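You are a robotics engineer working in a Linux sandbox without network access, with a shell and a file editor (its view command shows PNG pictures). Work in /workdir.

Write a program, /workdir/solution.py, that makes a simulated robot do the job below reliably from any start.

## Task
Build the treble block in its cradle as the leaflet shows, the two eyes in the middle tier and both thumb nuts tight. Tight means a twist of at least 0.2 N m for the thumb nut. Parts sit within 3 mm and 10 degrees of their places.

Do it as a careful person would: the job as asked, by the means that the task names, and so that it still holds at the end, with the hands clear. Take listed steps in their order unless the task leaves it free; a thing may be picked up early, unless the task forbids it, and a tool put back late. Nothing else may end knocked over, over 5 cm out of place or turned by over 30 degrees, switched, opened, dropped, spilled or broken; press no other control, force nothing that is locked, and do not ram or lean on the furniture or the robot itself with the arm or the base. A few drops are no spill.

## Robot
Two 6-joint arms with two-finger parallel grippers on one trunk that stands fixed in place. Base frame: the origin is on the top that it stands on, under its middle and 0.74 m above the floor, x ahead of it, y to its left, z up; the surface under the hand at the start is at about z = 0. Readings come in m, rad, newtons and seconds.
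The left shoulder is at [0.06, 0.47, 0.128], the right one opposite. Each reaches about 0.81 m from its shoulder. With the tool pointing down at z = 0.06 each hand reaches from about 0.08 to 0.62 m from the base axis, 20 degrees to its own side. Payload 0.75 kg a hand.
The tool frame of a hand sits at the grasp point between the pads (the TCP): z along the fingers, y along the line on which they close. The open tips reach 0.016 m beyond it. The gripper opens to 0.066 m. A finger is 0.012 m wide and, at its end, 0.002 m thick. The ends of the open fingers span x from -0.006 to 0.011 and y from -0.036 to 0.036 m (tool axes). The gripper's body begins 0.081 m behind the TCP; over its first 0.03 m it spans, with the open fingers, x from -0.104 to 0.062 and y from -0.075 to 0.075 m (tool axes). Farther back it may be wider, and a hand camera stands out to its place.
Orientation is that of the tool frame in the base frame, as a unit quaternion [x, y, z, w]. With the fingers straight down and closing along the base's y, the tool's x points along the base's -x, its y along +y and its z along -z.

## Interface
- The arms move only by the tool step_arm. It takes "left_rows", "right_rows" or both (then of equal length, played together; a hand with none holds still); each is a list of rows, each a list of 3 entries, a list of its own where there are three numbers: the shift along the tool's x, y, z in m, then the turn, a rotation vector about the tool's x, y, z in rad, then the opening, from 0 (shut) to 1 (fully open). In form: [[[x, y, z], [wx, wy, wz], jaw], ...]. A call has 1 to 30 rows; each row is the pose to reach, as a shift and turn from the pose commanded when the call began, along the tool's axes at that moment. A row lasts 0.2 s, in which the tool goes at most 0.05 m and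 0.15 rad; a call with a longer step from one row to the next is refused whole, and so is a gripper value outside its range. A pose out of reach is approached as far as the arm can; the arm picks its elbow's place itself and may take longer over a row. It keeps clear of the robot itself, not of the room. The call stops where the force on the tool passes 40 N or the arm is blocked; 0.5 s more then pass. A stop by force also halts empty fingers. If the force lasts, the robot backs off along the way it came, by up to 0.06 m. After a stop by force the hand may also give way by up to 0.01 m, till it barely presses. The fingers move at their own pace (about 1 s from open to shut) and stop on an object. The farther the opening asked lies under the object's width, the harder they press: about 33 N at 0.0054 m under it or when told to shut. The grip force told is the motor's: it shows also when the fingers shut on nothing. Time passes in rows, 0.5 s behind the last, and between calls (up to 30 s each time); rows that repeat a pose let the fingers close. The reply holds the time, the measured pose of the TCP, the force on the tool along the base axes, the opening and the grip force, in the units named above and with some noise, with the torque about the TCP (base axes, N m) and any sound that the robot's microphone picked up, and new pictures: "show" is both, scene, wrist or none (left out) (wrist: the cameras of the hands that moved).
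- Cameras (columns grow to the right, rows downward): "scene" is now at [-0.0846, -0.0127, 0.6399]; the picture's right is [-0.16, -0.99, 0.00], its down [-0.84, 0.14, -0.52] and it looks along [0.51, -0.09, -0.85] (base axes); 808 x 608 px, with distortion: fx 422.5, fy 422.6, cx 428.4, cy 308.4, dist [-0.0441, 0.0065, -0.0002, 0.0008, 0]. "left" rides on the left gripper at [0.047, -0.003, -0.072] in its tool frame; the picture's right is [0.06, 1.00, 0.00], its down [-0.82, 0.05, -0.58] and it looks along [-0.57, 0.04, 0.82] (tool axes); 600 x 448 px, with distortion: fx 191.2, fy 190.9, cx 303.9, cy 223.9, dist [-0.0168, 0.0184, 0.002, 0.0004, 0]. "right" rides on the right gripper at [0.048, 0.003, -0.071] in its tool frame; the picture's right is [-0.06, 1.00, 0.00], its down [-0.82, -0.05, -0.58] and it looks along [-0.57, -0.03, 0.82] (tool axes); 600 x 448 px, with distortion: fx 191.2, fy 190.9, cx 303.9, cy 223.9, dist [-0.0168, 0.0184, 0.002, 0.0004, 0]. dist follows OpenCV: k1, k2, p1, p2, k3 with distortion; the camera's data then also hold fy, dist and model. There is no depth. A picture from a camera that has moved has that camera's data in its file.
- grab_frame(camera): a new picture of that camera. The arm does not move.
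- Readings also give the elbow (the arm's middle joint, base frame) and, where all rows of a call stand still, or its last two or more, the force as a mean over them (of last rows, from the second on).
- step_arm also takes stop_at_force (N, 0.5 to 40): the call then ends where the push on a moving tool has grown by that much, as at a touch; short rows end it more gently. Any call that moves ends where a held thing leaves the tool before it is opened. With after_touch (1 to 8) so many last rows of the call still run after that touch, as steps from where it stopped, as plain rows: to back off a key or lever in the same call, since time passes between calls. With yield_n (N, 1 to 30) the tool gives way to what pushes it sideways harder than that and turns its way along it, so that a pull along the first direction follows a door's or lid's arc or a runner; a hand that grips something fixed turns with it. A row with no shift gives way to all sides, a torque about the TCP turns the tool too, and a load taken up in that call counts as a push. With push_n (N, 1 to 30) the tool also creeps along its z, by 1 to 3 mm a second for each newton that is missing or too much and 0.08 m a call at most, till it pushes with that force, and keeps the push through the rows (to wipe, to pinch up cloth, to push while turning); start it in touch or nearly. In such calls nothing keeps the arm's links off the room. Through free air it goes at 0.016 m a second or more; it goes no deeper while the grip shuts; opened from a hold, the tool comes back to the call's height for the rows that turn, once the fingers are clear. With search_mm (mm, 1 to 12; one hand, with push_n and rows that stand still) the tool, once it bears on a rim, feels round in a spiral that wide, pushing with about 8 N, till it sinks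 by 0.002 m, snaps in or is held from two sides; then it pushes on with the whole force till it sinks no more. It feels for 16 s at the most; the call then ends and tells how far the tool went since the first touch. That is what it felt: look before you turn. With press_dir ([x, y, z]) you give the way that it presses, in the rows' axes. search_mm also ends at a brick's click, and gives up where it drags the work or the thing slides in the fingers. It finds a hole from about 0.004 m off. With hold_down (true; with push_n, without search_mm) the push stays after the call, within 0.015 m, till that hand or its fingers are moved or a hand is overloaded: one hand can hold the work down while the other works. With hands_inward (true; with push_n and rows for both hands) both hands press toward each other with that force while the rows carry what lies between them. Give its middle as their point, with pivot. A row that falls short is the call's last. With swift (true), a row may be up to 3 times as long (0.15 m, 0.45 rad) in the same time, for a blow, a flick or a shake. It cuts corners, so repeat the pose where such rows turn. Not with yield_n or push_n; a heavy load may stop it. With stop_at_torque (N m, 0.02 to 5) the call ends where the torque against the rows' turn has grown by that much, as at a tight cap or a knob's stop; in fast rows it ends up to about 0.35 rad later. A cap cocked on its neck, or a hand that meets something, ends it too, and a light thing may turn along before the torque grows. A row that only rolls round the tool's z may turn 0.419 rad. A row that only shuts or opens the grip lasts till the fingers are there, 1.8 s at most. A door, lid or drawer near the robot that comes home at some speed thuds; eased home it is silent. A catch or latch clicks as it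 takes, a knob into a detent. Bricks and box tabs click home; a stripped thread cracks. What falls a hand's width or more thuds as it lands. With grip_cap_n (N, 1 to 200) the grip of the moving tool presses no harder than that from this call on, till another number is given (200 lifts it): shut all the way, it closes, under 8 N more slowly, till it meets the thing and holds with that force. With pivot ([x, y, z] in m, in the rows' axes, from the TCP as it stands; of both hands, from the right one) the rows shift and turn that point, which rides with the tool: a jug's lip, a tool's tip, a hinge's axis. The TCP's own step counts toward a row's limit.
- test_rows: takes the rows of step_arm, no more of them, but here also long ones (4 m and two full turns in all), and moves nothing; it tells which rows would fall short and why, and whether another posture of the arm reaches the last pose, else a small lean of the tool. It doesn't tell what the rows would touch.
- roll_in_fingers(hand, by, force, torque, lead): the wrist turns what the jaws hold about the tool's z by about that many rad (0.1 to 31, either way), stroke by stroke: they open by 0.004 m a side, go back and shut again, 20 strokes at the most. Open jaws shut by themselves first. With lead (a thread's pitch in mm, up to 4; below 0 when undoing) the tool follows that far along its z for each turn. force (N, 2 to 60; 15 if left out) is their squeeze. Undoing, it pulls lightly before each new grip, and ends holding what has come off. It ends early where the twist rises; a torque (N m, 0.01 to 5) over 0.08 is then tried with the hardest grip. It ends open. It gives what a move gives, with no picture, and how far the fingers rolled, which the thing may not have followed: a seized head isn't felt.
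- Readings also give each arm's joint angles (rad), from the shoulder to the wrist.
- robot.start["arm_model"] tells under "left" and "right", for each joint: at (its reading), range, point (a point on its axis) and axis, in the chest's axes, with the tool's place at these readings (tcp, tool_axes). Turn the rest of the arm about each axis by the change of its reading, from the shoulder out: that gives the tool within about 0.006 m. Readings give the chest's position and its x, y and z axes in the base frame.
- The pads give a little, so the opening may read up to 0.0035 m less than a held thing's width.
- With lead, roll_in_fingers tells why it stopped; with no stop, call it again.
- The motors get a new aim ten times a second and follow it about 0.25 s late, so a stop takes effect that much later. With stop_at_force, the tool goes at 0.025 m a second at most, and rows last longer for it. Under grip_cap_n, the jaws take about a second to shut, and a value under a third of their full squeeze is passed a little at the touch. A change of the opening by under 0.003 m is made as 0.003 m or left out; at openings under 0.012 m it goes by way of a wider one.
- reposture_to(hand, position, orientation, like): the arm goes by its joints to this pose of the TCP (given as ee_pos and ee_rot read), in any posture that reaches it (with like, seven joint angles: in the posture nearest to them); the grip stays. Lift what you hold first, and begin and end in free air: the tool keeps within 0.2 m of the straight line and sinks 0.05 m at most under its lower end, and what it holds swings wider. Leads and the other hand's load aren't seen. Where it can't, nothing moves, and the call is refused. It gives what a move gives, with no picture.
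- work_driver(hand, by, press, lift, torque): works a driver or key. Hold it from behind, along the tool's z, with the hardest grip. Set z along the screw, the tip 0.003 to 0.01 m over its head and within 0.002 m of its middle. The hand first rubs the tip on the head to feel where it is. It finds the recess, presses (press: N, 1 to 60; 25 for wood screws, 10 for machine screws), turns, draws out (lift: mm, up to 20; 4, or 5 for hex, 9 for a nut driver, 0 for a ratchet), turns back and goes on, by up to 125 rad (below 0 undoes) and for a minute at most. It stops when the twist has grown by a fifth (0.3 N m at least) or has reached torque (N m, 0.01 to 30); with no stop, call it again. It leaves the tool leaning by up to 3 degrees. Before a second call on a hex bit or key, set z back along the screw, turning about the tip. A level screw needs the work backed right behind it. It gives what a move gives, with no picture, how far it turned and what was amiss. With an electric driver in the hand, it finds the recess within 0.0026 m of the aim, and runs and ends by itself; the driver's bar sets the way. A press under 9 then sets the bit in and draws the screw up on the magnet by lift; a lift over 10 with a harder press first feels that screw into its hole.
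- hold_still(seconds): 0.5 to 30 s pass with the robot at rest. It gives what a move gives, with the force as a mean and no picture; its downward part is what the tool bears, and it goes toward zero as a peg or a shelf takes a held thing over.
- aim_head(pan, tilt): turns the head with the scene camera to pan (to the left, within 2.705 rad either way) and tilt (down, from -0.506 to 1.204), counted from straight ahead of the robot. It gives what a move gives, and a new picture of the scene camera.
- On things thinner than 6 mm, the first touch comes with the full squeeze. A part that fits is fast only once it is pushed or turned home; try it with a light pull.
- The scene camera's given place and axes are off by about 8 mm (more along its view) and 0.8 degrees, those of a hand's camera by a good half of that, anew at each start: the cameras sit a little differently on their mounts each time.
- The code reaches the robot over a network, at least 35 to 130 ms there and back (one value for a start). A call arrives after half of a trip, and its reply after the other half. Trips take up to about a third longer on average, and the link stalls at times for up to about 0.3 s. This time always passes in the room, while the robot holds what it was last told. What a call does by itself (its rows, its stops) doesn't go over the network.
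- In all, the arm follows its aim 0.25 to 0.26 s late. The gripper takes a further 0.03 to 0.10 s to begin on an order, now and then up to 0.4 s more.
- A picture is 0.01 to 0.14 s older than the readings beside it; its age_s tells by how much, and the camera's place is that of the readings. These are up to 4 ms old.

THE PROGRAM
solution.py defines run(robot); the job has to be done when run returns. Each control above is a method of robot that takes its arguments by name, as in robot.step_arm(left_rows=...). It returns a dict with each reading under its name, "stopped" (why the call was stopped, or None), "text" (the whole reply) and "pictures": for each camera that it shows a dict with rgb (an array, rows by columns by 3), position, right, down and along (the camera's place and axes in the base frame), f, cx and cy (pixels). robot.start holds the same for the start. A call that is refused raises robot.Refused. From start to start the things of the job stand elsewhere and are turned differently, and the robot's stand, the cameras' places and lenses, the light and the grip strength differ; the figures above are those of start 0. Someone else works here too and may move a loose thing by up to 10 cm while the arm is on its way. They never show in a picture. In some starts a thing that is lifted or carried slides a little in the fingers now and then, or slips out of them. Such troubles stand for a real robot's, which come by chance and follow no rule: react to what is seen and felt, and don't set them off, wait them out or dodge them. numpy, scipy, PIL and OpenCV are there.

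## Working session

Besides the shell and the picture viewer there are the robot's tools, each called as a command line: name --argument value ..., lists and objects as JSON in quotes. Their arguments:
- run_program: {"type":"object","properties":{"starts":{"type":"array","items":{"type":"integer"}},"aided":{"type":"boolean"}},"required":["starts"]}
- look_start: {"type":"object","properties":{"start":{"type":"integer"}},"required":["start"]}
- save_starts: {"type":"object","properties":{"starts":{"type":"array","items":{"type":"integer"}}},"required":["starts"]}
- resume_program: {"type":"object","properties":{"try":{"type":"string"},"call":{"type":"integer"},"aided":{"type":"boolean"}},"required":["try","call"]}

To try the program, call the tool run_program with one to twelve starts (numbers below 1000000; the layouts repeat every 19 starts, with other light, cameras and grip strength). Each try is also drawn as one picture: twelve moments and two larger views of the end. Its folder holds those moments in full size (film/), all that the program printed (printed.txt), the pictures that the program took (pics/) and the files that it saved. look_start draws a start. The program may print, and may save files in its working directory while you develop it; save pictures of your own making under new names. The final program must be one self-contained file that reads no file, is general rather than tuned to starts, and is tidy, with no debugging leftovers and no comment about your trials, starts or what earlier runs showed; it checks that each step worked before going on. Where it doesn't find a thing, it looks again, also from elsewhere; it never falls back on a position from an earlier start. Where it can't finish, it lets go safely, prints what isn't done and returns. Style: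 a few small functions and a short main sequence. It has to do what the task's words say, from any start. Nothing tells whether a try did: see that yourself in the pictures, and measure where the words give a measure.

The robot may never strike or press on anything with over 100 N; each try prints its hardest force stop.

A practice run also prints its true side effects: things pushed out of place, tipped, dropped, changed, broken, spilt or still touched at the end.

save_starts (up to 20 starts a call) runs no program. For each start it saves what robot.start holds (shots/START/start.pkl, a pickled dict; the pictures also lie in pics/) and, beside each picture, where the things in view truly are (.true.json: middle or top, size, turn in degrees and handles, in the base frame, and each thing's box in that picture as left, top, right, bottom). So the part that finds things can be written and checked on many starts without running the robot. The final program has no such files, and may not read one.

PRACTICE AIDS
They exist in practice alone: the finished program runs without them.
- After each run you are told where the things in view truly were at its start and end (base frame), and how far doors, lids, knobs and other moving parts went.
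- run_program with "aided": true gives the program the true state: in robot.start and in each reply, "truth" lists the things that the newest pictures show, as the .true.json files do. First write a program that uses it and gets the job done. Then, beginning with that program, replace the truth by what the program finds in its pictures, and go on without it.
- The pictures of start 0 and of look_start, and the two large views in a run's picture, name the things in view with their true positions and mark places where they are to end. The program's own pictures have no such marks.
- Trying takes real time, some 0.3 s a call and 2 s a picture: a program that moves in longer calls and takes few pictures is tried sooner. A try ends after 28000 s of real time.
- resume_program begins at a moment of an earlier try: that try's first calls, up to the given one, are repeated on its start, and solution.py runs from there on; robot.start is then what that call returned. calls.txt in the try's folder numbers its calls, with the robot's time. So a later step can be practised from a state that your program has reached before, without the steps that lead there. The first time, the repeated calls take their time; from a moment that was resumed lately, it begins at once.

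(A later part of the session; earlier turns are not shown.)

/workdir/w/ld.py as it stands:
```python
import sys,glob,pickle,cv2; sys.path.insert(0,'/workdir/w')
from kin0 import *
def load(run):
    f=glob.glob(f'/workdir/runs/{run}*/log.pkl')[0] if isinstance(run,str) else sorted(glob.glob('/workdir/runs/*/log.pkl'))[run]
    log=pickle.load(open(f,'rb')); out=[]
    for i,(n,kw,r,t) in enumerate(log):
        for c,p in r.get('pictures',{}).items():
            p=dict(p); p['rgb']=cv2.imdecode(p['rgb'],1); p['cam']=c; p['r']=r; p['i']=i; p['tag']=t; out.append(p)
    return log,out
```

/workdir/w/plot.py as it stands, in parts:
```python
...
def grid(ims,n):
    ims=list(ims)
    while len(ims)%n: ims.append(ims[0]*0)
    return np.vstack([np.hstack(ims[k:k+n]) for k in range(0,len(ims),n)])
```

```bash
cd /workdir; ls; ls w; wc -l w/*.py; cat w/kin0.py w/log.py w/arm1.py
```

```text
pics
runs
shots
solution.py
start0
w
a.png
arm1.py
b.png
ba006.pkl
ba007.pkl
ba1.py
ba2.py
cams.pkl
kin0.py
ld.py
lib0.py
log.py
m0.png
m1.png
m2.png
m3.png
m4.png
plot.py
t1.py
t2.py
t3.py
t4.py
t5.py
t6.py
t7.py
t8.py
vis1.py
   55 w/arm1.py
   47 w/ba1.py
   34 w/ba2.py
   26 w/kin0.py
    9 w/ld.py
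   27 w/lib0.py
   18 w/log.py
   19 w/plot.py
   21 w/t1.py
   15 w/t2.py
   19 w/t3.py
   12 w/t4.py
   29 w/t5.py
   23 w/t6.py
   12 w/t7.py
   13 w/t8.py
  110 w/vis1.py
  489 total
import numpy as np
from scipy.spatial.transform import Rotation as Rot
np.set_printoptions(precision=4, suppress=True, linewidth=170)
def Rx(a): c,s=np.cos(a),np.sin(a); return np.array([[1,0,0],[0,c,-s],[0,s,c]])
def Ry(a): c,s=np.cos(a),np.sin(a); return np.array([[c,0,s],[0,1,0],[-s,0,c]])
def Rz(a): c,s=np.cos(a),np.sin(a); return np.array([[c,-s,0],[s,c,0],[0,0,1]])
DOWN=np.diag([-1.,1,-1])
UP=np.array([0.05955,0,0.3]); FORE=0.3; HAND=0.1997
FL=Ry(np.pi/2)
def q6(q,side):
    q=np.array(q)[[0,1,3,4,5,6]]
    return q*([-1,1,1,-1,1,-1] if side=='left' else 1)
def shoulder(side): return np.array([0.06,0.47 if side=='left' else -0.47,0.128])
def fk(q,side,jac=False):
    p0=shoulder(side); R1=Rz(q[0]); R2=R1@Ry(q[1]); pe=p0+R2@UP; R3=R2@Ry(q[2]-np.pi/2); pw=pe+R3[:,0]*FORE
    R4=R3@Rx(q[3]); R5=R4@Ry(q[4]); R6=R5@Rx(q[5]); p=pw+R6[:,0]*HAND
    if not jac: return p,R6@FL
    ax=np.array([[0,0,1],R1[:,1],R1[:,1],R3[:,0],R4[:,1],R5[:,0]]); pt=np.array([p0,p0,pe,pw,pw,pw])
    return p,R6@FL,np.vstack([np.cross(ax,p-pt).T,ax.T])
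def ik(p,R,side):
    w=p-R[:,2]*HAND-shoulder(side); q1=np.arctan2(w[1],w[0]); r=np.hypot(w[0],w[1]); d=np.hypot(r,w[2]); a=np.linalg.norm(UP); b=np.arctan2(UP[0],UP[2])
    c=(d*d-a*a-FORE**2)/(2*a*FORE)
    if abs(c)>1: return None
    e=np.arccos(c); q2=np.arctan2(r,w[2])-np.arctan2(FORE*np.sin(e),a+FORE*c)-b; q3=e+b
    M=(Rz(q1)@Ry(q2+q3-np.pi/2)).T@R@FL.T
    return np.array([q1,q2,q3,np.arctan2(M[1,0],-M[2,0]),np.arccos(np.clip(M[0,0],-1,1)),np.arctan2(M[0,1],M[0,2])])
class Logged:
    def __init__(s, robot):
        import os
        s._r=robot; s.start=robot.start; s.Refused=robot.Refused; s.log=[('start',{},s._strip(robot.start),None)]; s.tag=None
    def _strip(s,r):
        import cv2
        if not isinstance(r,dict): return r
        r=dict(r)
        r['pictures']={c:{k:(cv2.imencode('.png',v,[cv2.IMWRITE_PNG_COMPRESSION,1])[1] if k=='rgb' else v) for k,v in p.items()} for c,p in r.get('pictures',{}).items()}
        return r
    def __getattr__(s,name):
        f=getattr(s._r,name)
        def call(**kw):
            r=f(**kw); s.log.append((name,kw,s._strip(r),s.tag)); return r
        return call
    def save(s):
        import pickle
        pickle.dump(s.log,open('log.pkl','wb'))
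def quat(R): return Rot.from_matrix(R).as_quat().tolist()
def rv(R): return Rot.from_matrix(R).as_rotvec()
def pose_for(yaw,lean=0,side_lean=0): return Rz(yaw)@Ry(-lean)@Rx(side_lean)@DOWN
QLO=np.array([-2.9,-1.7,0.45,-2.9,0.25,-2.95]); QHI=np.array([2.9,1.15,2.9,2.9,2.12,2.95])
def okq(q): return q is not None and (q>QLO).all() and (q<QHI).all()
class Arm:
    def __init__(s, robot, side):
        s.robot, s.side = robot, side; s.jaw=1.0
        s.take(robot.start); s.sync(s.q)
        s.lag=np.array([[-3.5,6,0,-4,2,-4],[3.5,42,8,4,11,4]])*1e-3
    def sync(s,q):
        p,R=fk(q,s.side); s.take(s.robot.reposture_to(hand=s.side,position=p.tolist(),orientation=quat(R))); s.qc=q.copy()
    def take(s, r):
        s.r=r; s.q = q6(r[s.side+'_joint angles'],s.side); s.p=np.array(r[s.side+'_ee_pos']); s.w=r[s.side+'_gripper_width']
    def play(s,path,**kw):
        cp,cR=fk(s.qc,s.side); rows=[]; fine=[s.qc]
        for q in path:
            b=fine[-1]; (p0,R0),(p1,R1)=fk(b,s.side),fk(q,s.side); n=max(1,int(np.ceil(max(np.linalg.norm(p1-p0)/.048,np.linalg.norm(rv(R0.T@R1))/.147))))
            fine+=[b+(q-b)*k/n for k in range(1,n+1)]
        path=fine[1:]
        for q in path:
            p,R=fk(q,s.side); rows.append([(cR.T@(p-cp)).tolist(),rv(cR.T@R).tolist(),s.jaw])
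        s.qc=path[-1].copy(); s.robot.tag=(s.side,s.qc.copy())
        r=s.robot.step_arm(**{s.side+'_rows':rows},**kw); s.take(r)
        if 'reach' in r['text'] or 'short' in r['text'] or r['stopped']:
            print([l for l in r['text'].split('\n') if 'reach' in l or 'short' in l or 'stop' in l]); s.sync(s.q)
        return r
    def goq(s,qt,hold=0,v=0.04,**kw):
        d=qt-s.q; dirn=(d<0).astype(int); qc=qt-s.lag[dirn,np.arange(6)]
        qc=np.where(abs(d)<0.002,s.qc,qc)
        (p0,R0),(p1,R1)=fk(s.qc,s.side),fk(qc,s.side)
        dq=abs(qc-s.qc); n=int(np.ceil(max(1,(dq@[.7,.7,.5,.2,.2,0])/v,(dq@[1,1,1,1,1,1])/0.15)))
        path=[s.qc+(qc-s.qc)*k/n for k in range(1,n+1)]+[qc]*hold
        while len(path)>30: s.play(path[:30]); path=path[30:]
        r=s.play(path,**kw)
        m=abs(d)>0.03; s.lag[dirn[m],np.arange(6)[m]]+=0.6*((s.q-qc)[m]-s.lag[dirn[m],np.arange(6)[m]])
        return r
    def go(s,p,R,**kw):
        q=ik(np.array(p,float),R,s.side); assert okq(q),(p,q); return s.goq(q,**kw)
    def up(s,z=0.19):
        p,R=fk(s.q,s.side); h=(p-shoulder(s.side))*[1,1,0]; h/=np.linalg.norm(h)
        if p[2]>z-0.02: return
        for back in np.arange(0,0.6,0.05):
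            R2=Rot.from_rotvec(np.cross(h,[0,0,1])*back).as_matrix()@R; q=ik(np.r_[p[:2],z],R2,s.side)
            if okq(q): return s.goq(q)
        raise Exception('up')
    def via(s,p,R,**kw):
        s.up(); p=np.array(p,float); h=(p-shoulder(s.side))*[1,1,0]; h/=np.linalg.norm(h)
        for back in np.arange(0,0.6,0.05):
            q=ik(np.r_[p[:2],max(p[2],0.19)],Rot.from_rotvec(np.cross(h,[0,0,1])*back).as_matrix()@R,s.side)
            if okq(q): break
        s.goq(q); return s.go(p,R,**kw)
    def park(s):
        sg=1 if s.side=='right' else -1
        s.up(); s.goq(np.array([-0.1*sg,-0.3,1.6,0,1.7,0]))
```

```bash
cd /workdir; cat w/vis1.py w/ba1.py w/ba2.py
```

```text
import numpy as np, cv2
from scipy.spatial.transform import Rotation as Rot
MM=1e-3
def pose(R=np.eye(3),p=(0,0,0)):
    T=np.eye(4); T[:3,:3]=R; T[:3,3]=p; return T
def inv(T): return pose(T[:3,:3].T,-T[:3,:3].T@T[:3,3])
def app(T,P): return P@T[:3,:3].T+T[:3,3]
def twist(x): return pose(Rot.from_rotvec(x[3:]).as_matrix(),x[:3])
def untwist(T): return np.r_[T[:3,3],Rot.from_matrix(T[:3,:3]).as_rotvec()]
def flat(x,y,yaw,z=0): return twist(np.array([x,y,z,0,0,yaw]))
def circle(r,x=0,n=48):
    a=np.arange(n)*2*np.pi/n; return np.c_[x+r*np.cos(a),r*np.sin(a)]
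def rect(a,b,x=0): return np.array([[x+a,b],[x-a,b],[x-a,-b],[x+a,-b]],float)
def oval(a,b,e,n=96):
    t=np.arange(n)*2*np.pi/n; c,s=np.cos(t),np.sin(t); r=(abs(c)**e+abs(s)**e)**(-1/e); return np.c_[a*r*c,b*r*s]
def cap(a,b,e,x0,n=33):
    t0=np.arctan2((1-(x0/a)**e)**(1/e),x0/a); t=np.linspace(-t0,t0,n); c,s=np.cos(t),np.sin(t); r=(abs(c)**e+abs(s)**e)**(-1/e); return np.c_[a*r*c,b*r*s]
class Prism:
    def __init__(s,loops,z0,z1,walls=None,foot=True,top=True,counts=None):
        s.loops=[np.array(l)*MM for l in loops]; s.z0,s.z1=z0*MM,z1*MM; s.walls=walls; s.foot=foot; s.top=top
        o=s.loops[0]; s.c=(o.min(0)+o.max(0))/2; s.r=np.linalg.norm(o-s.c,axis=1).max(); s.mask=None
    def sample(s,ref=None):
        ref=ref or s; P=[];T=[];K=[]
        for li,(l,lr) in enumerate(zip(s.loops,ref.loops)):
            d=np.linalg.norm(np.roll(lr,-1,0)-lr,axis=1); cum=np.r_[0,np.cumsum(d)]; n=int(cum[-1]/1.5e-3); at=(np.arange(n)+.5)*cum[-1]/n
            i=np.searchsorted(cum,at)-1; f=(at-cum[i])/d[i]; e=np.roll(l,-1,0)-l; p=l[i]+f[:,None]*e[i]; t=e[i]/np.linalg.norm(e[i],axis=1)[:,None]
            for z,on,k in ((s.z1,s.top,0),(s.z0+(6e-4 if s.z0==0 else 0),s.foot and li==0,1)):
                if on: P.append(np.c_[p,np.full(n,z)]); T.append(np.c_[t,np.zeros(n)]); K.append(np.full(n,k+2*(li>0)))
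        s.P,s.T,s.K=(np.vstack(P),np.vstack(T),np.concatenate(K)) if P else (np.zeros((0,3)),np.zeros((0,3)),np.zeros(0,int))
        s.nz=max(2,int((ref.z1-ref.z0)/1.5e-3)); return s
    def edges(s,eye):
        if not s.walls: return s.P,s.T,s.K
        if s.walls=='round':
            d=eye[:2]-s.c; a=np.arctan2(d[1],d[0]); h=np.arccos(min(1,s.r/max(1e-6,np.linalg.norm(d)))); c=s.c+s.r*np.array([[np.cos(a+h),np.sin(a+h)],[np.cos(a-h),np.sin(a-h)]])
        else: c=s.loops[0]
        z=s.z0+(np.arange(s.nz)+.5)/s.nz*(s.z1-s.z0); W=np.c_[np.repeat(c,s.nz,0),np.tile(z,len(c))]
        return np.vstack([s.P,W]),np.vstack([s.T,np.tile([0,0,1.],(len(W),1))]),np.r_[s.K,np.full(len(W),4)]
    def hides(s,P,eye):
        if s.mask is None:
            n=int(2*s.r/1e-4)+5; m=np.zeros((n,n),np.uint8); s.o=s.c-s.r-2e-4
            cv2.fillPoly(m,[np.round((l-s.o)/1e-4*16).astype(np.int32) for l in s.loops],1,shift=4); s.mask=cv2.erode(m,np.ones((5,5),np.uint8))>0
        d=eye-P; dz=np.where(abs(d[:,2])<1e-9,1e-9,d[:,2]); ta,tb=(s.z0+1e-4-P[:,2])/dz,(s.z1-1e-4-P[:,2])/dz
        o=P[:,:2]-s.c; a=(d[:,:2]**2).sum(1)+1e-12; b=(o*d[:,:2]).sum(1)/a; h=b*b-((o*o).sum(1)-s.r**2)/a; w=np.sqrt(np.maximum(h,0))
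        lo=np.maximum(np.maximum(np.minimum(ta,tb),-b-w),0); hi=np.minimum(np.minimum(np.maximum(ta,tb),-b+w),1); k=np.nonzero(hi>lo)[0]
        t=lo[k,None]+(hi-lo)[k,None]*np.linspace(0.04,0.96,9); q=((P[k,None,:2]+t[...,None]*d[k,None,:2]-s.o)/1e-4+.5).astype(int)
        out=np.zeros(len(P),bool); out[k]=s.mask[q[...,1],q[...,0]].any(1); return out
DIM=dict(a=63,b=29,e=2.6,bx=48,ph=5.5,pc=6.5,pt=10, sx=35,sh=5.5,st=17,sa=63,sb=29, 
  lx=82,lo=20,li=13,lz0=3,lz1=14, mx=74.5,mo=13.5,mi=7,mz0=3,mz1=14, bo=10,bi=6.6,bt=16, so=26,si=10.5,sht=16,
  ta=58,tb=13,te=6,tz0=12,tz1=14, kt=12,kb=5,kz=96,kr=3,kz2=109,kp=6,kpz=104, no=13,ni=3.2,nt=14,
  ca=90,cb=55,cz=12,ga=64,gb=30,gx0=36,gx1=82,gy=38,gz=18,wx=82,wy=47,wr=4)
def build(D,ref=None):
    g=type('D',(),D); M={}
    holes=[rect(g.ph,g.ph,g.bx),rect(g.ph,g.ph,-g.bx),circle(g.pc)]; plate=oval(g.a,g.b,g.e)
    M['block partition']=[Prism([plate]+holes,0,g.pt)]
    M['strapped cheek']=[Prism([plate],0,g.tz0),Prism([oval(g.ta,g.tb,g.te)]+holes,g.tz0,g.tz1,foot=False)]
    sp=lambda:Prism([cap(g.sa,g.sb,g.e,g.sx)-[g.bx,0],rect(g.sh,g.sh)],0,g.st)
    M['wooden spacer']=[sp()]
    M['large eye spacer']=[sp(),Prism([circle(g.lo,g.lx-g.bx),circle(g.li,g.lx-g.bx)],g.lz0,g.lz1,foot=False)]
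    M['small eye spacer']=[sp(),Prism([circle(g.mo,g.mx-g.bx),circle(g.mi,g.mx-g.bx)],g.mz0,g.mz1,foot=False)]
    M['sheave bush']=[Prism([circle(g.bo),circle(g.bi)],0,g.bt,'round')]
    M['block sheave']=[Prism([circle(g.so),circle(g.si)],0,g.sht)]
    M['thumb nut']=[Prism([circle(g.no),circle(g.ni)],0,g.nt,'round')]
    M['bolted cheek']=[Prism([plate],0,g.kt),Prism([circle(g.kp)],g.kt,g.kpz,'round')]+[p for x in (g.bx,-g.bx) for p in (Prism([rect(g.kb,g.kb,x)],g.kt,g.kz,'flat'),Prism([circle(g.kr,x)],g.kz,g.kz2,'round',foot=False))]
    blue=np.vstack([cap(g.ga,g.gb,g.e,g.gx0),[[g.gx0,g.gy],[g.gx1,g.gy],[g.gx1,-g.gy],[g.gx0,-g.gy]]])
    M['cradle']=[Prism([rect(g.ca,g.cb)],0,g.cz),Prism([blue],g.cz,g.gz),Prism([-blue],g.cz,g.gz)]+[Prism([circle(g.wr,sx*g.wx)+[0,sy*g.wy]],g.cz,g.cz+.3,foot=False) for sx in(1,-1) for sy in(1,-1)]
    for n in M:
        for i,p in enumerate(M[n]): p.sample(ref[n][i] if ref else None)
    return M
def edges(model,eye):
    E=[p.edges(eye) for p in model]; return [np.concatenate([e[k] for e in E]) for k in range(3)]
def hidden(model,P,eye):
    h=np.zeros(len(P),bool)
    for p in model: h|=p.hides(P,eye)
    return h
class View:
    def __init__(s,pic):
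        s.pic=pic; s.img=pic['rgb'].astype(np.float32); s.f=np.array([pic['f'],pic['fy']]); s.c=np.array([pic['cx'],pic['cy']]); s.d=np.array(pic['dist'])
        s.read=pose(Rot.from_matrix(np.c_[pic['right'],pic['down'],pic['along']]).as_matrix(),pic['position']); s.T=s.read.copy(); s.free=np.ones(s.img.shape[:2],bool); s.st=None
    def px(s,P):
        z=np.maximum(P[...,2],1e-4); x,y=np.clip(P[...,0]/z,-2.5,2.5),np.clip(P[...,1]/z,-2.5,2.5); r=x*x+y*y; k1,k2,p1,p2,k3=s.d; g=1+r*(k1+r*(k2+r*k3))
        return np.stack([x*g+2*p1*x*y+p2*(r+2*x*x),y*g+p1*(r+2*y*y)+2*p2*x*y],-1)*s.f+s.c
    def rays(s,uv):
        K=np.array([[s.f[0],0,s.c[0]],[0,s.f[1],s.c[1]],[0,0,1]]); xy=cv2.undistortPoints(np.array(uv,float).reshape(-1,1,2),K,s.d)[:,0]; return np.c_[xy,np.ones(len(xy))]
    def inside(s,uv,m=3):
        h,w=s.free.shape; ok=(uv[:,0]>m)&(uv[:,0]<w-1-m)&(uv[:,1]>m)&(uv[:,1]<h-1-m); k=np.nonzero(ok)[0]; ok[k]=s.free[uv[k,1].astype(int),uv[k,0].astype(int)]; return ok
    def normals(s,Pc,Tc):
        uv=s.px(Pc); t=s.px(Pc+1e-4*Tc)-uv; L=np.linalg.norm(t,axis=1)+1e-12; t/=L[:,None]; return uv,np.c_[-t[:,1],t[:,0]],L*15
    def search(s,uv,n,reach):
        st=np.arange(-reach-1,reach+1.01,.5); g=uv[:,None]+st[None,:,None]*n[:,None]; t=np.c_[n[:,1],-n[:,0]][:,None]
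        pr=sum(cv2.remap(s.img,(g+k*t).astype(np.float32),None,cv2.INTER_CUBIC,borderMode=cv2.BORDER_REPLICATE) for k in (-.8,0,.8))/3
        G=np.linalg.norm(pr[:,2:]-pr[:,:-2],axis=2); st=st[2:-2]; c=G[:,1:-1]; pk=(c>=G[:,:-2])&(c>G[:,2:])
        sc=pk*c/(c+25)*np.exp(-.5*(st/reach*1.3)**2); i=sc.argmax(1); k=np.arange(len(i)); a,b,cc=G[k,i],G[k,i+1],G[k,i+2]
        return st[i]+.25*(a-cc)/np.minimum(a-2*b+cc,-1e-6)*(sc[k,i]>0), np.where(sc[k,i]>0,b*b/(b*b+15**2),0)
    def strength(s,uv,n):
        if s.st is None:
            im=cv2.GaussianBlur(s.img,(0,0),.8); gx,gy=cv2.Sobel(im,-1,1,0)/8,cv2.Sobel(im,-1,0,1)/8
            a,b,e=(gx*gx-gy*gy).sum(2),2*(gx*gy).sum(2),(gx*gx+gy*gy).sum(2); s.st=cv2.GaussianBlur(np.dstack([a,b])/(e+8**2)[...,None]*s.free[...,None],(0,0),.8)
        v=cv2.remap(s.st,uv.astype(np.float32),None,cv2.INTER_LINEAR); return v[...,0]*(n[...,0]**2-n[...,1]**2)+v[...,1]*2*n[...,0]*n[...,1]
def seen_edges(v,model,Tcb,others=()):
    eye=inv(Tcb)[:3,3]; P,T,K=edges(model,eye); Pc=app(Tcb,P); uv=v.px(Pc); ok=(Pc[:,2]>0.02)&v.inside(uv); k=np.nonzero(ok)[0]; k=k[~hidden(model,P[k],eye)]
    for m,Tco in others:
        To=inv(Tco); k=k[~hidden(m,app(To,Pc[k]),To[:3,3])]
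    return k,Pc[k],T[k]@Tcb[:3,:3].T,K[k]
def draw(v,bodies,scale=2,box=None):
    x0,y0,x1,y1=box or (0,0,v.img.shape[1],v.img.shape[0])
    im=cv2.resize(v.pic['rgb'][y0:y1,x0:x1,::-1],None,fx=scale,fy=scale,interpolation=cv2.INTER_CUBIC)
    for i,(m,Tcb) in enumerate(bodies):
        k,Pc,Tc,K=seen_edges(v,m,Tcb,bodies[:i]+bodies[i+1:])
        for u in (v.px(Pc)-[x0,y0]+.5)*scale-.5: cv2.circle(im,tuple(np.round(u*8).astype(int)),6,(255,0,255),-1,cv2.LINE_AA,3)
    return im
import sys; sys.path.insert(0,'/workdir/w')
from ld import *; from plot import *; from vis1 import *
OFF={'wooden spacer':1,'large eye spacer':20.5,'small eye spacer':13.5}
def finger_masks(P):
    out={}
    for c in ('left','right'):
        S=[p['rgb'].max(2) for p in P if p['cam']==c and p['r'].get(c+'_gripper_width',0)>0.064]
        m=(np.percentile(np.array(S[:40]),80,axis=0)<85).astype(np.uint8); m[:150]=0; m[260:]=1
        out[c]=cv2.dilate(m,np.ones((9,9),np.uint8))==0
    return out
def lin(v,Pc,Tc,reach):
    uv,n,L=v.normals(Pc,Tc); r,w=v.search(uv,n,reach); z=Pc[:,2]
    G=np.stack([((v.px(Pc+e*1e-5)-uv)*n).sum(1)/1e-5 for e in np.eye(3)],1)
    return r,w*np.minimum(1,L),G
def coarse(v,Pc,Tc,R=14):
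    uv,n,L=v.normals(Pc,Tc); k=np.linspace(0,len(uv)-1,min(200,len(uv))).astype(int); g=np.mgrid[-R:R+1,-R:R+1].reshape(2,-1).T
    sc=v.strength(uv[k][None]+g[:,None],n[k][None]).mean(1); i=sc.argmax(); return g[i],sc[i]
def fit_cam(v,bodies,rough=True,sig=(.01,.05)):
    pr=np.diag(1/np.r_[[sig[0]]*3,[sig[1]]*3]**2); T0=v.T.copy()
    def solve(J,r,w):
        e=untwist(inv(T0)@v.T); H=J.T@(J*w[:,None])+pr; x=np.linalg.solve(H,J.T@(w*r)-pr@e); v.T=v.T@twist(x); return H
    def vis():
        B=[(m,inv(v.T)@T) for m,T in bodies]; B=[b for b in B if np.linalg.norm(b[1][:3,3])<0.45]
        return [seen_edges(v,m,T,[b for j,b in enumerate(B) if j!=i and len(b[0])>4]) for i,(m,T) in enumerate(B)]
    if rough:
        C=[]
        for k,Pc,Tc,K in vis():
            if len(k)<60: continue
            d,sc=coarse(v,Pc,Tc); c=Pc.mean(0)
            if sc>.2: C.append((app(v.T,c),v.px(c)+d))
        if C:
            W,U=map(np.array,zip(*C))
            for it in range(8):
                Pc=app(inv(v.T),W); uv=v.px(Pc); G=np.stack([(v.px(Pc+e*1e-5)-uv)/1e-5 for e in np.eye(3)],2).reshape(-1,3); PP=np.repeat(Pc,2,0)
                r=(U-uv).ravel(); solve(-np.c_[G,np.cross(PP,G)],r,1/(1+(r/max(1.5,8-it))**2)/4)
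    for reach in ((6,4,3,2,2) if rough else (3,2)):
        E=vis()
        if not E: return 0
        Pc,Tc=np.vstack([e[1] for e in E]),np.vstack([e[2] for e in E])
        if len(Pc)<10: return 0
        r,w,G=lin(v,Pc,Tc,reach); w=w/(1+(r/(reach/3))**2); v.H=solve(-np.c_[G,np.cross(Pc,G)],r,w)
    return (abs(r)<.7).mean()
def truth_bodies(p):
    return [(t['name'],tuple(t['centre']),flat(*t['centre'][:2],np.radians(t['yaw']))@flat(-OFF.get(t['name'],0)*MM,0,0)) for t in p['r']['truth'] if t['tilt']==0 and t['foot_top_z'][0]<0.002]
def ortho(v,T,z,box,res=0.25):
    x,y=np.meshgrid(np.arange(box[0],box[1],res),np.arange(box[2],box[3],res)); uv=v.px(app(inv(v.T)@T,np.dstack([x,y,x*0+z])*MM)).astype(np.float32)
    return cv2.remap(v.pic['rgb'][...,::-1].copy(),uv,None,cv2.INTER_CUBIC)
from ba1 import *
import vis1
def bundle(V,D,extra,iters=(3,3,2,2,2,1.5,1.5),fixed=(),build=build,maxd=0.35):
    keys=[k for k in D if k not in fixed]; B={}; B0={}
    for v in V:
        v.B=[]
        for n,c,T in truth_bodies(v.pic)+[(n,c,T) for n,c,T in extra if n=='cradle' or c not in [b[1] for b in truth_bodies(v.pic)]]:
            B.setdefault((n,c),T); B0.setdefault((n,c),T); v.B.append((n,c))
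    bi={b:len(keys)+3*i for i,b in enumerate(B)}; c0=len(keys)+3*len(B); N=c0+6*len(V); D0=dict(D); M0=build(D0)
    for reach in iters:
        M=build(D,M0); Md={k:build({**D,k:D[k]+1e-3},M0) for k in keys}; e0=np.array([.03,.02,.2])
        dep={n:[k for k in keys if abs(edges(Md[k][n],e0)[0]-edges(M[n],e0)[0]).max()>1e-12] for n in M}
        H=np.zeros((N,N)); g=np.zeros(N); stat={}
        for vi,v in enumerate(V):
            BB=[(b,M[b[0]],inv(v.T)@B[b]) for b in v.B]; BB=[b for b in BB if np.linalg.norm(b[2][:3,3])<maxd]; v.n=0; v.good=0; v.nb=0
            for b,m,T in BB:
                k,Pc,Tc,K=seen_edges(v,m,T,[(mm,TT) for bb,mm,TT in BB if bb!=b and len(mm)>4])
                if len(k)<20: continue
                r,w,G=lin(v,Pc,Tc,reach); w=w/(1+(r/(reach/4))**2)/4; eye=inv(T)[:3,3]; P=edges(m,eye)[0][k]; Gb=G@T[:3,:3]
                J=np.c_[-G,-np.cross(Pc,G),Gb[:,:2],np.cross(P,Gb)[:,2]]; idx=list(range(c0+6*vi,c0+6*vi+6))+list(range(bi[b],bi[b]+3))
                J=np.c_[J,np.array([((edges(Md[q][b[0]],eye)[0][k]-P)*Gb).sum(1)/1e-3 for q in dep[b[0]]]).T.reshape(len(k),-1)]; idx+=[keys.index(q) for q in dep[b[0]]]
                H[np.ix_(idx,idx)]+=J.T@(J*w[:,None]); g[idx]+=J.T@(w*r); v.n+=len(k); v.good+=(abs(r)<.5).sum(); v.nb+=1
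                for kk in np.unique(K): stat.setdefault((b[0],kk),[]).append(r[K==kk])
            i=c0+6*vi; v.H=H[i:i+6,i:i+6].copy(); pr=1/np.r_[[.02]*3,[.1]*3]**2; H[range(i,i+6),range(i,i+6)]+=pr; g[i:i+6]-=pr*untwist(inv(v.read)@v.T)
        for b,i in bi.items():
            pr=1/np.array([3e-4,3e-4,.005])**2*(4 if b[0]!='cradle' else 1e-4); H[range(i,i+3),range(i,i+3)]+=pr; g[i:i+3]-=pr*untwist(inv(B0[b])@B[b])[[0,1,5]]
        for i,k in enumerate(keys): H[i,i]+=1
        x=np.linalg.solve(H,g)
        for i,k in enumerate(keys): D[k]+=x[i]
        for b,i in bi.items(): B[b]=B[b]@flat(*x[i:i+3])
        for vi,v in enumerate(V): v.T=v.T@twist(x[c0+6*vi:c0+6*vi+6])
    print({k:round(float(x),2) for k,x in D.items()})
    print({f'{k[0][:9]}{k[1]}':round(float((abs(np.concatenate(s))<.5).mean()),2) for k,s in sorted(stat.items())})
    return B
```

View /workdir/start0/pics/000_scene.png

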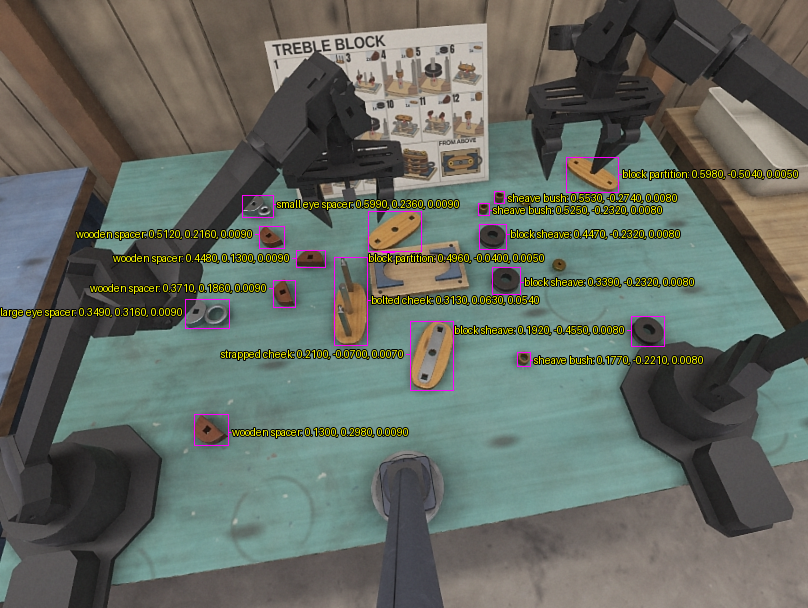

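```bash
cd /workdir; cat w/ld.py w/plot.py w/t5.py; cat solution.py | tail -30; ls runs runs/007_start3 runs/007_start3/pics | head -120; python3 -c "
import pickle
D,B,c=pickle.load(open('w/ba007.pkl','rb'));print({k:round(float(v),2) for k,v in D.items()})
D,B,c=pickle.load(open('w/ba006.pkl','rb'));print({k:round(float(v),2) for k,v in D.items()})"
```

```text
import sys,glob,pickle,cv2; sys.path.insert(0,'/workdir/w')
from kin0 import *
def load(run):
    f=glob.glob(f'/workdir/runs/{run}*/log.pkl')[0] if isinstance(run,str) else sorted(glob.glob('/workdir/runs/*/log.pkl'))[run]
    log=pickle.load(open(f,'rb')); out=[]
    for i,(n,kw,r,t) in enumerate(log):
        for c,p in r.get('pictures',{}).items():
            p=dict(p); p['rgb']=cv2.imdecode(p['rgb'],1); p['cam']=c; p['r']=r; p['i']=i; p['tag']=t; out.append(p)
    return log,out
import numpy as np,cv2
COL=[(200,0,0),(0,0,220),(0,150,0),(0,140,220),(180,0,180),(150,150,0),(0,0,0)]
def panel(series,title='',w=600,h=260,dots=False):
    im=np.full((h,w,3),255,np.uint8)
    X=np.concatenate([np.asarray(s[0],float) for s in series]);Y=np.concatenate([np.asarray(s[1],float) for s in series])
    x0,x1,y0,y1=np.nanmin(X),np.nanmax(X),np.nanmin(Y),np.nanmax(Y); x1+=1e-9;y1+=1e-9
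    f=lambda x,y:np.c_[45+(np.asarray(x)-x0)/(x1-x0)*(w-55),h-20-(np.asarray(y)-y0)/(y1-y0)*(h-40)]
    for y in np.linspace(y0,y1,5):
        p=f([x0,x1],[y,y]).astype(int); cv2.line(im,tuple(p[0]),tuple(p[1]),(220,220,220)); cv2.putText(im,'%.3g'%y,(0,p[0,1]+4),0,.38,(0,0,0))
    for x in np.linspace(x0,x1,5): cv2.putText(im,'%.3g'%x,(int(f([x],[y0])[0,0])-15,h-4),0,.38,(0,0,0))
    for k,s in enumerate(series):
        p=f(s[0],s[1]); p=p[np.isfinite(p).all(1)].astype(np.int32)
        if not dots: cv2.polylines(im,[p],False,COL[k%7],1,cv2.LINE_AA)
        for a in p: cv2.circle(im,tuple(a),2 if dots else 1,COL[k%7],-1)
    cv2.putText(im,title,(50,13),0,.45,(0,0,0)); return im
def grid(ims,n):
    ims=list(ims)
    while len(ims)%n: ims.append(ims[0]*0)
    return np.vstack([np.hstack(ims[k:k+n]) for k in range(0,len(ims),n)])
from ba1 import *
from scipy.optimize import least_squares
log,P=load('007'); D,B,C=pickle.load(open('w/ba007.pkl','rb'))
def grav(q,side):
    p0=shoulder(side); R1=Rz(q[0]); R2=R1@Ry(q[1]); pe=p0+R2@UP; R3=R2@Ry(q[2]-np.pi/2); pw=pe+R3[:,0]*FORE
    R4=R3@Rx(q[3]); R5=R4@Ry(q[4]); R6=R5@Rx(q[5]); ax=np.array([[0,0,1],R1[:,1],R1[:,1],R3[:,0],R4[:,1],R5[:,0]]); pt=np.array([p0,p0,pe,pw,pw,pw])
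    tau=np.zeros(6)
    for j,m,c in ((1,.8,p0+R2@[.02,0,.227]),(2,.33,pe+R3[:,0]*.105),(3,.41,pe+R3[:,0]*.251),(4,.115,pw+R5[:,0]*.047),(5,.6,pw+R6@[.11,0,.01])):
        tau[:j+1]+=(np.cross(c-pt[:j+1],[0,0,-9.81*m])*ax[:j+1]).sum(1)
    return tau
for side in ('left','right'):
    K=[k for k in C if P[k]['cam']==side and C[k][2]>.55 and C[k][3]>=3]
    Q=np.array([q6(P[k]['r'][side+'_joint angles'],side) for k in K])
    X=[inv(pose(*fk(q,side)[::-1]))@View(P[k]).read for q,k in zip(Q,K)]; X0=twist(np.mean([untwist(x) for x in X],0))
    print(side,len(K),'hand-eye spread',np.std([untwist(inv(X0)@x) for x in X],0)*1000, untwist(X0))
    prev=np.array([q6(log[max(0,P[k]['i']-1)][2].get(side+'_joint angles',[0]*7),side) for k in K]); S=np.sign(Q-prev)
    G=np.array([grav(q,side) for q in Q])
    W=[np.linalg.cholesky(np.linalg.inv(np.linalg.inv(C[k][1]+np.eye(6))*2+np.diag(np.r_[[3e-4]*3,[2e-3]*3]**2))).T for k in K]
    def err(x,use):
        E=[]
        for i,k in enumerate(K):
            q=Q[i]+x[6:12]+use[0]*x[12:18]*G[i]+use[1]*x[18:24]*S[i]+use[2]*x[24:30]*np.tanh(G[i]/.05)
            T=twist(x[30:36]*use[3])@pose(*fk(q,side)[::-1])@X[i]@twist(x[:6]); E.append(untwist(inv(C[k][0])@T))
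        return np.array(E)
    for use in ([0,0,0,0],[1,0,0,0],[0,1,0,0],[0,0,1,0],[1,1,1,0],[1,1,1,1]):
        f=lambda x:np.r_[np.concatenate([w@e for w,e in zip(W,err(x,use))]),x/np.r_[[.004]*3,[.008]*3,[.05]*24,[.01]*6]]
        s=least_squares(f,np.zeros(36),loss='soft_l1',x_scale=.01); E=err(s.x,use)
        np.set_printoptions(precision=1)
        print(use,round(s.cost),'res mm/mrad',1.48*np.median(abs(E),0)*1000); print('    ',*[s.x[i:i+6]*1000 for i in range(0,36,6) if i<12 or use[i//6-2]])
        for back in np.arange(0,0.6,0.05):
            q=ik(np.r_[p[:2],max(p[2],0.19)],Rot.from_rotvec(np.cross(h,[0,0,1])*back).as_matrix()@R,s.side)
            if okq(q): break
        s.goq(q); return s.go(p,R,**kw)
    def park(s):
        sg=1 if s.side=='right' else -1
        s.up(); s.goq(np.array([-0.1*sg,-0.3,1.6,0,1.7,0]))
def run(robot):
    robot=Logged(robot)
    try: main(robot)
    finally: robot.save()
def main(robot):
    rng=np.random.default_rng(1); out=[]
    A={s:Arm(robot,s) for s in ('left','right')}
    for a in A.values(): a.park()
    a=A['right']
    q0=ik(np.r_[.39,-.02,0.16],pose_for(0.98,0.4),'right'); print(q0); a.goq(q0)
    half=np.array([3.5,19,4,4,4.5,4])*1e-3; mid=np.array([0,25,4,0,6.5,0])*1e-3
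    for n,hold in ((1,0),(1,3),(3,0),(3,3),(8,3)):
        for i in range(14):
            sg=rng.choice([-1,1],6); qc=q0+rng.normal(size=6)*.005; b=qc-sg*(2*half+.02)
            a.play([b]*3+[b+(qc-b)*k/n for k in range(1,n+1)]+[qc]*hold); q1=a.q.copy()
            a.play([qc]*3); out.append(('ramp',n,hold,sg,q1-qc,a.q-qc))
    for rows in (1,2):
        for i in range(50):
            c=a.q-mid; a.play([c]*2); q1=a.q.copy(); sg=np.sign(q0-a.q+rng.normal(size=6)*.01); amp=sg*(half+rng.uniform(-.003,.014,6))
            a.play([c+amp]*rows+[c]*2); out.append(('pulse',rows,amp,a.q-q1,q1-c))
    for i in range(10):
        off=rng.uniform(-1,1,6)*half; c=a.q-mid+off; a.play([c]); q1=a.q.copy(); a.take(robot.hold_still(seconds=6)); out.append(('creep',q1-c,a.q-q1))
    import pickle; pickle.dump(out,open('out.pkl','wb'))
runs:
002_start2
003_start2
004_start2
005_start0
006_start2
007_start3
008_start4
009_start4

runs/007_start3:
calls.txt
film
film.png
log.pkl
pics
printed.txt
solution.py

runs/007_start3/pics:
000_left.json
000_left.png
000_right.json
000_right.png
000_scene.json
000_scene.png
008_scene.json
008_scene.png
014_left.json
014_left.png
015_left.json
015_left.png
016_left.json
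016_left.png
017_left.json
017_left.png
019_left.json
019_left.png
020_left.json
020_left.png
021_left.json
021_left.png
022_left.json
022_left.png
024_left.json
024_left.png
025_left.json
025_left.png
026_left.json
026_left.png
027_left.json
027_left.png
029_left.json
029_left.png
030_left.json
030_left.png
031_left.json
031_left.png
032_left.json
032_left.png
034_left.json
034_left.png
035_left.json
035_left.png
036_left.json
036_left.png
037_left.json
037_left.png
039_left.json
039_left.png
040_left.json
040_left.png
041_left.json
041_left.png
042_left.json
042_left.png
044_left.json
044_left.png
045_left.json
045_left.png
046_left.json
046_left.png
047_left.json
047_left.png
049_left.json
049_left.png
050_left.json
050_left.png
055_left.json
055_left.png
058_left.json
058_left.png
063_left.json
063_left.png
068_left.json
068_left.png
072_left.json
072_left.png
076_left.json
076_left.png
080_left.json
080_left.png
084_left.json
084_left.png
088_left.json
088_left.png
091_left.json
091_left.png
096_left.json
096_left.png
101_left.json
101_left.png
104_left.json
104_left.png
107_left.json
107_left.png
109_left.json
109_left.png
114_left.json
114_left.png
{'a': 62.89, 'b': 29.01, 'e': 2.78, 'bx': 46.02, 'ph': 4.92, 'pc': 6.37, 'pt': 9.09, 'sx': 34.18, 'sh': 4.95, 'st': 16.64, 'sa': 61.33, 'sb': 28.62, 'lx': 80.13, 'lo': 20.63, 'li': 13.16, 'lz0': 3.0, 'lz1': 11.92, 'mx': 72.99, 'mo': 12.17, 'mi': 7.07, 'mz0': 3.0, 'mz1': 13.49, 'bo': 9.57, 'bi': 6.6, 'bt': 15.79, 'so': 25.83, 'si': 10.76, 'sht': 15.73, 'ta': 55.52, 'tb': 10.59, 'te': 7.2, 'tz0': 9.8, 'tz1': 14.04, 'kt': 10.39, 'kb': 4.44, 'kz': 93.23, 'kr': 2.94, 'kz2': 106.24, 'kp': 5.85, 'kpz': 93.72, 'no': 12.62, 'ni': 3.29, 'nt': 13.85, 'ca': 90.0, 'cb': 54.97, 'cz': 11.44, 'ga': 63.77, 'gb': 29.78, 'gx0': 30.12, 'gx1':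 80.05, 'gy': 35.86, 'gz': 17.96, 'wx': 75.12, 'wy': 44.2, 'wr': 3.68}
{'a': 63.01, 'b': 28.99, 'e': 2.78, 'bx': 46.08, 'ph': 5.01, 'pc': 6.63, 'pt': 9.35, 'sx': 34.58, 'sh': 5.14, 'st': 16.6, 'sa': 62.09, 'sb': 28.88, 'lx': 81.06, 'lo': 20.09, 'li': 13.36, 'lz0': 3.0, 'lz1': 12.74, 'mx': 74.13, 'mo': 12.48, 'mi': 6.46, 'mz0': 3.0, 'mz1': 12.33, 'bo': 9.69, 'bi': 6.97, 'bt': 16.16, 'so': 25.86, 'si': 10.77, 'sht': 15.41, 'ta': 55.46, 'tb': 10.63, 'te': 7.61, 'tz0': 9.97, 'tz1': 13.74, 'kt': 11.11, 'kb': 4.5, 'kz': 94.06, 'kr': 2.98, 'kz2': 106.81, 'kp': 5.95, 'kpz': 94.39, 'no': 12.62, 'ni': 3.29, 'nt': 13.85, 'ca': 89.9, 'cb': 54.86, 'cz': 11.54, 'ga': 63.73, 'gb': 29.75, 'gx0': 30.05, 'gx1': 79.93, 'gy': 35.98, 'gz': 18.15, 'wx': 75.12, 'wy': 44.15, 'wr': 3.76}
```

```bash
cd /workdir; cat > w/t9.py <<'E'
from ba1 import *
log,P=load('006')
print([(i,p['cam'],p['i']) for i,p in enumerate(P)])
sel=[P[k] for k in (10,20,30,40,64,69)]
cv2.imwrite('w/a.png',grid([p['rgb'][...,::-1] for p in sel],3))
E
python3 w/t9.py
```

```text
[(0, 'scene', 0), (1, 'right', 0), (2, 'left', 0), (3, 'scene', 6), (4, 'left', 8), (5, 'left', 10), (6, 'left', 12), (7, 'left', 14), (8, 'left', 16), (9, 'left', 18), (10, 'left', 20), (11, 'left', 22), (12, 'left', 24), (13, 'left', 26), (14, 'left', 30), (15, 'left', 32), (16, 'left', 34), (17, 'left', 36), (18, 'left', 38), (19, 'left', 40), (20, 'left', 42), (21, 'left', 44), (22, 'left', 46), (23, 'left', 48), (24, 'left', 52), (25, 'left', 54), (26, 'left', 56), (27, 'left', 58), (28, 'left', 60), (29, 'left', 62), (30, 'left', 64), (31, 'left', 66), (32, 'left', 68), (33, 'left', 70), (34, 'left', 74), (35, 'left', 76), (36, 'left', 78), (37, 'left', 80), (38, 'left', 82), (39, 'left', 84), (40, 'left', 86), (41, 'left', 88), (42, 'left',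 90), (43, 'left', 92), (44, 'left', 96), (45, 'left', 98), (46, 'left', 100), (47, 'left', 102), (48, 'left', 104), (49, 'left', 106), (50, 'left', 108), (51, 'left', 110), (52, 'left', 112), (53, 'left', 114), (54, 'left', 118), (55, 'left', 120), (56, 'left', 122), (57, 'left', 124), (58, 'left', 126), (59, 'left', 128), (60, 'left', 130), (61, 'left', 133), (62, 'left', 135), (63, 'left', 137), (64, 'left', 141), (65, 'left', 142), (66, 'left', 143), (67, 'left', 144), (68, 'left', 145), (69, 'left', 146), (70, 'right', 148), (71, 'right', 150), (72, 'right', 152), (73, 'right', 154), (74, 'right', 156), (75, 'right', 158), (76, 'right', 160), (77, 'right', 162), (78, 'right', 164), (79, 'right', 166), (80, 'right', 170), (81, 'right', 172), (82, 'right', 174), (83, 'right', 176), (84, 'right', 178), (85, 'right', 180), (86, 'right', 182), (87, 'right', 184), (88, 'right', 186), (89, 'right', 188), (90, 'right', 192), (91, 'right', 194), (92, 'right', 196), (93, 'right', 198), (94, 'right', 200), (95, 'right', 202), (96, 'right', 204), (97, 'right', 206), (98, 'right', 208), (99, 'right', 210), (100, 'right', 214)]
```

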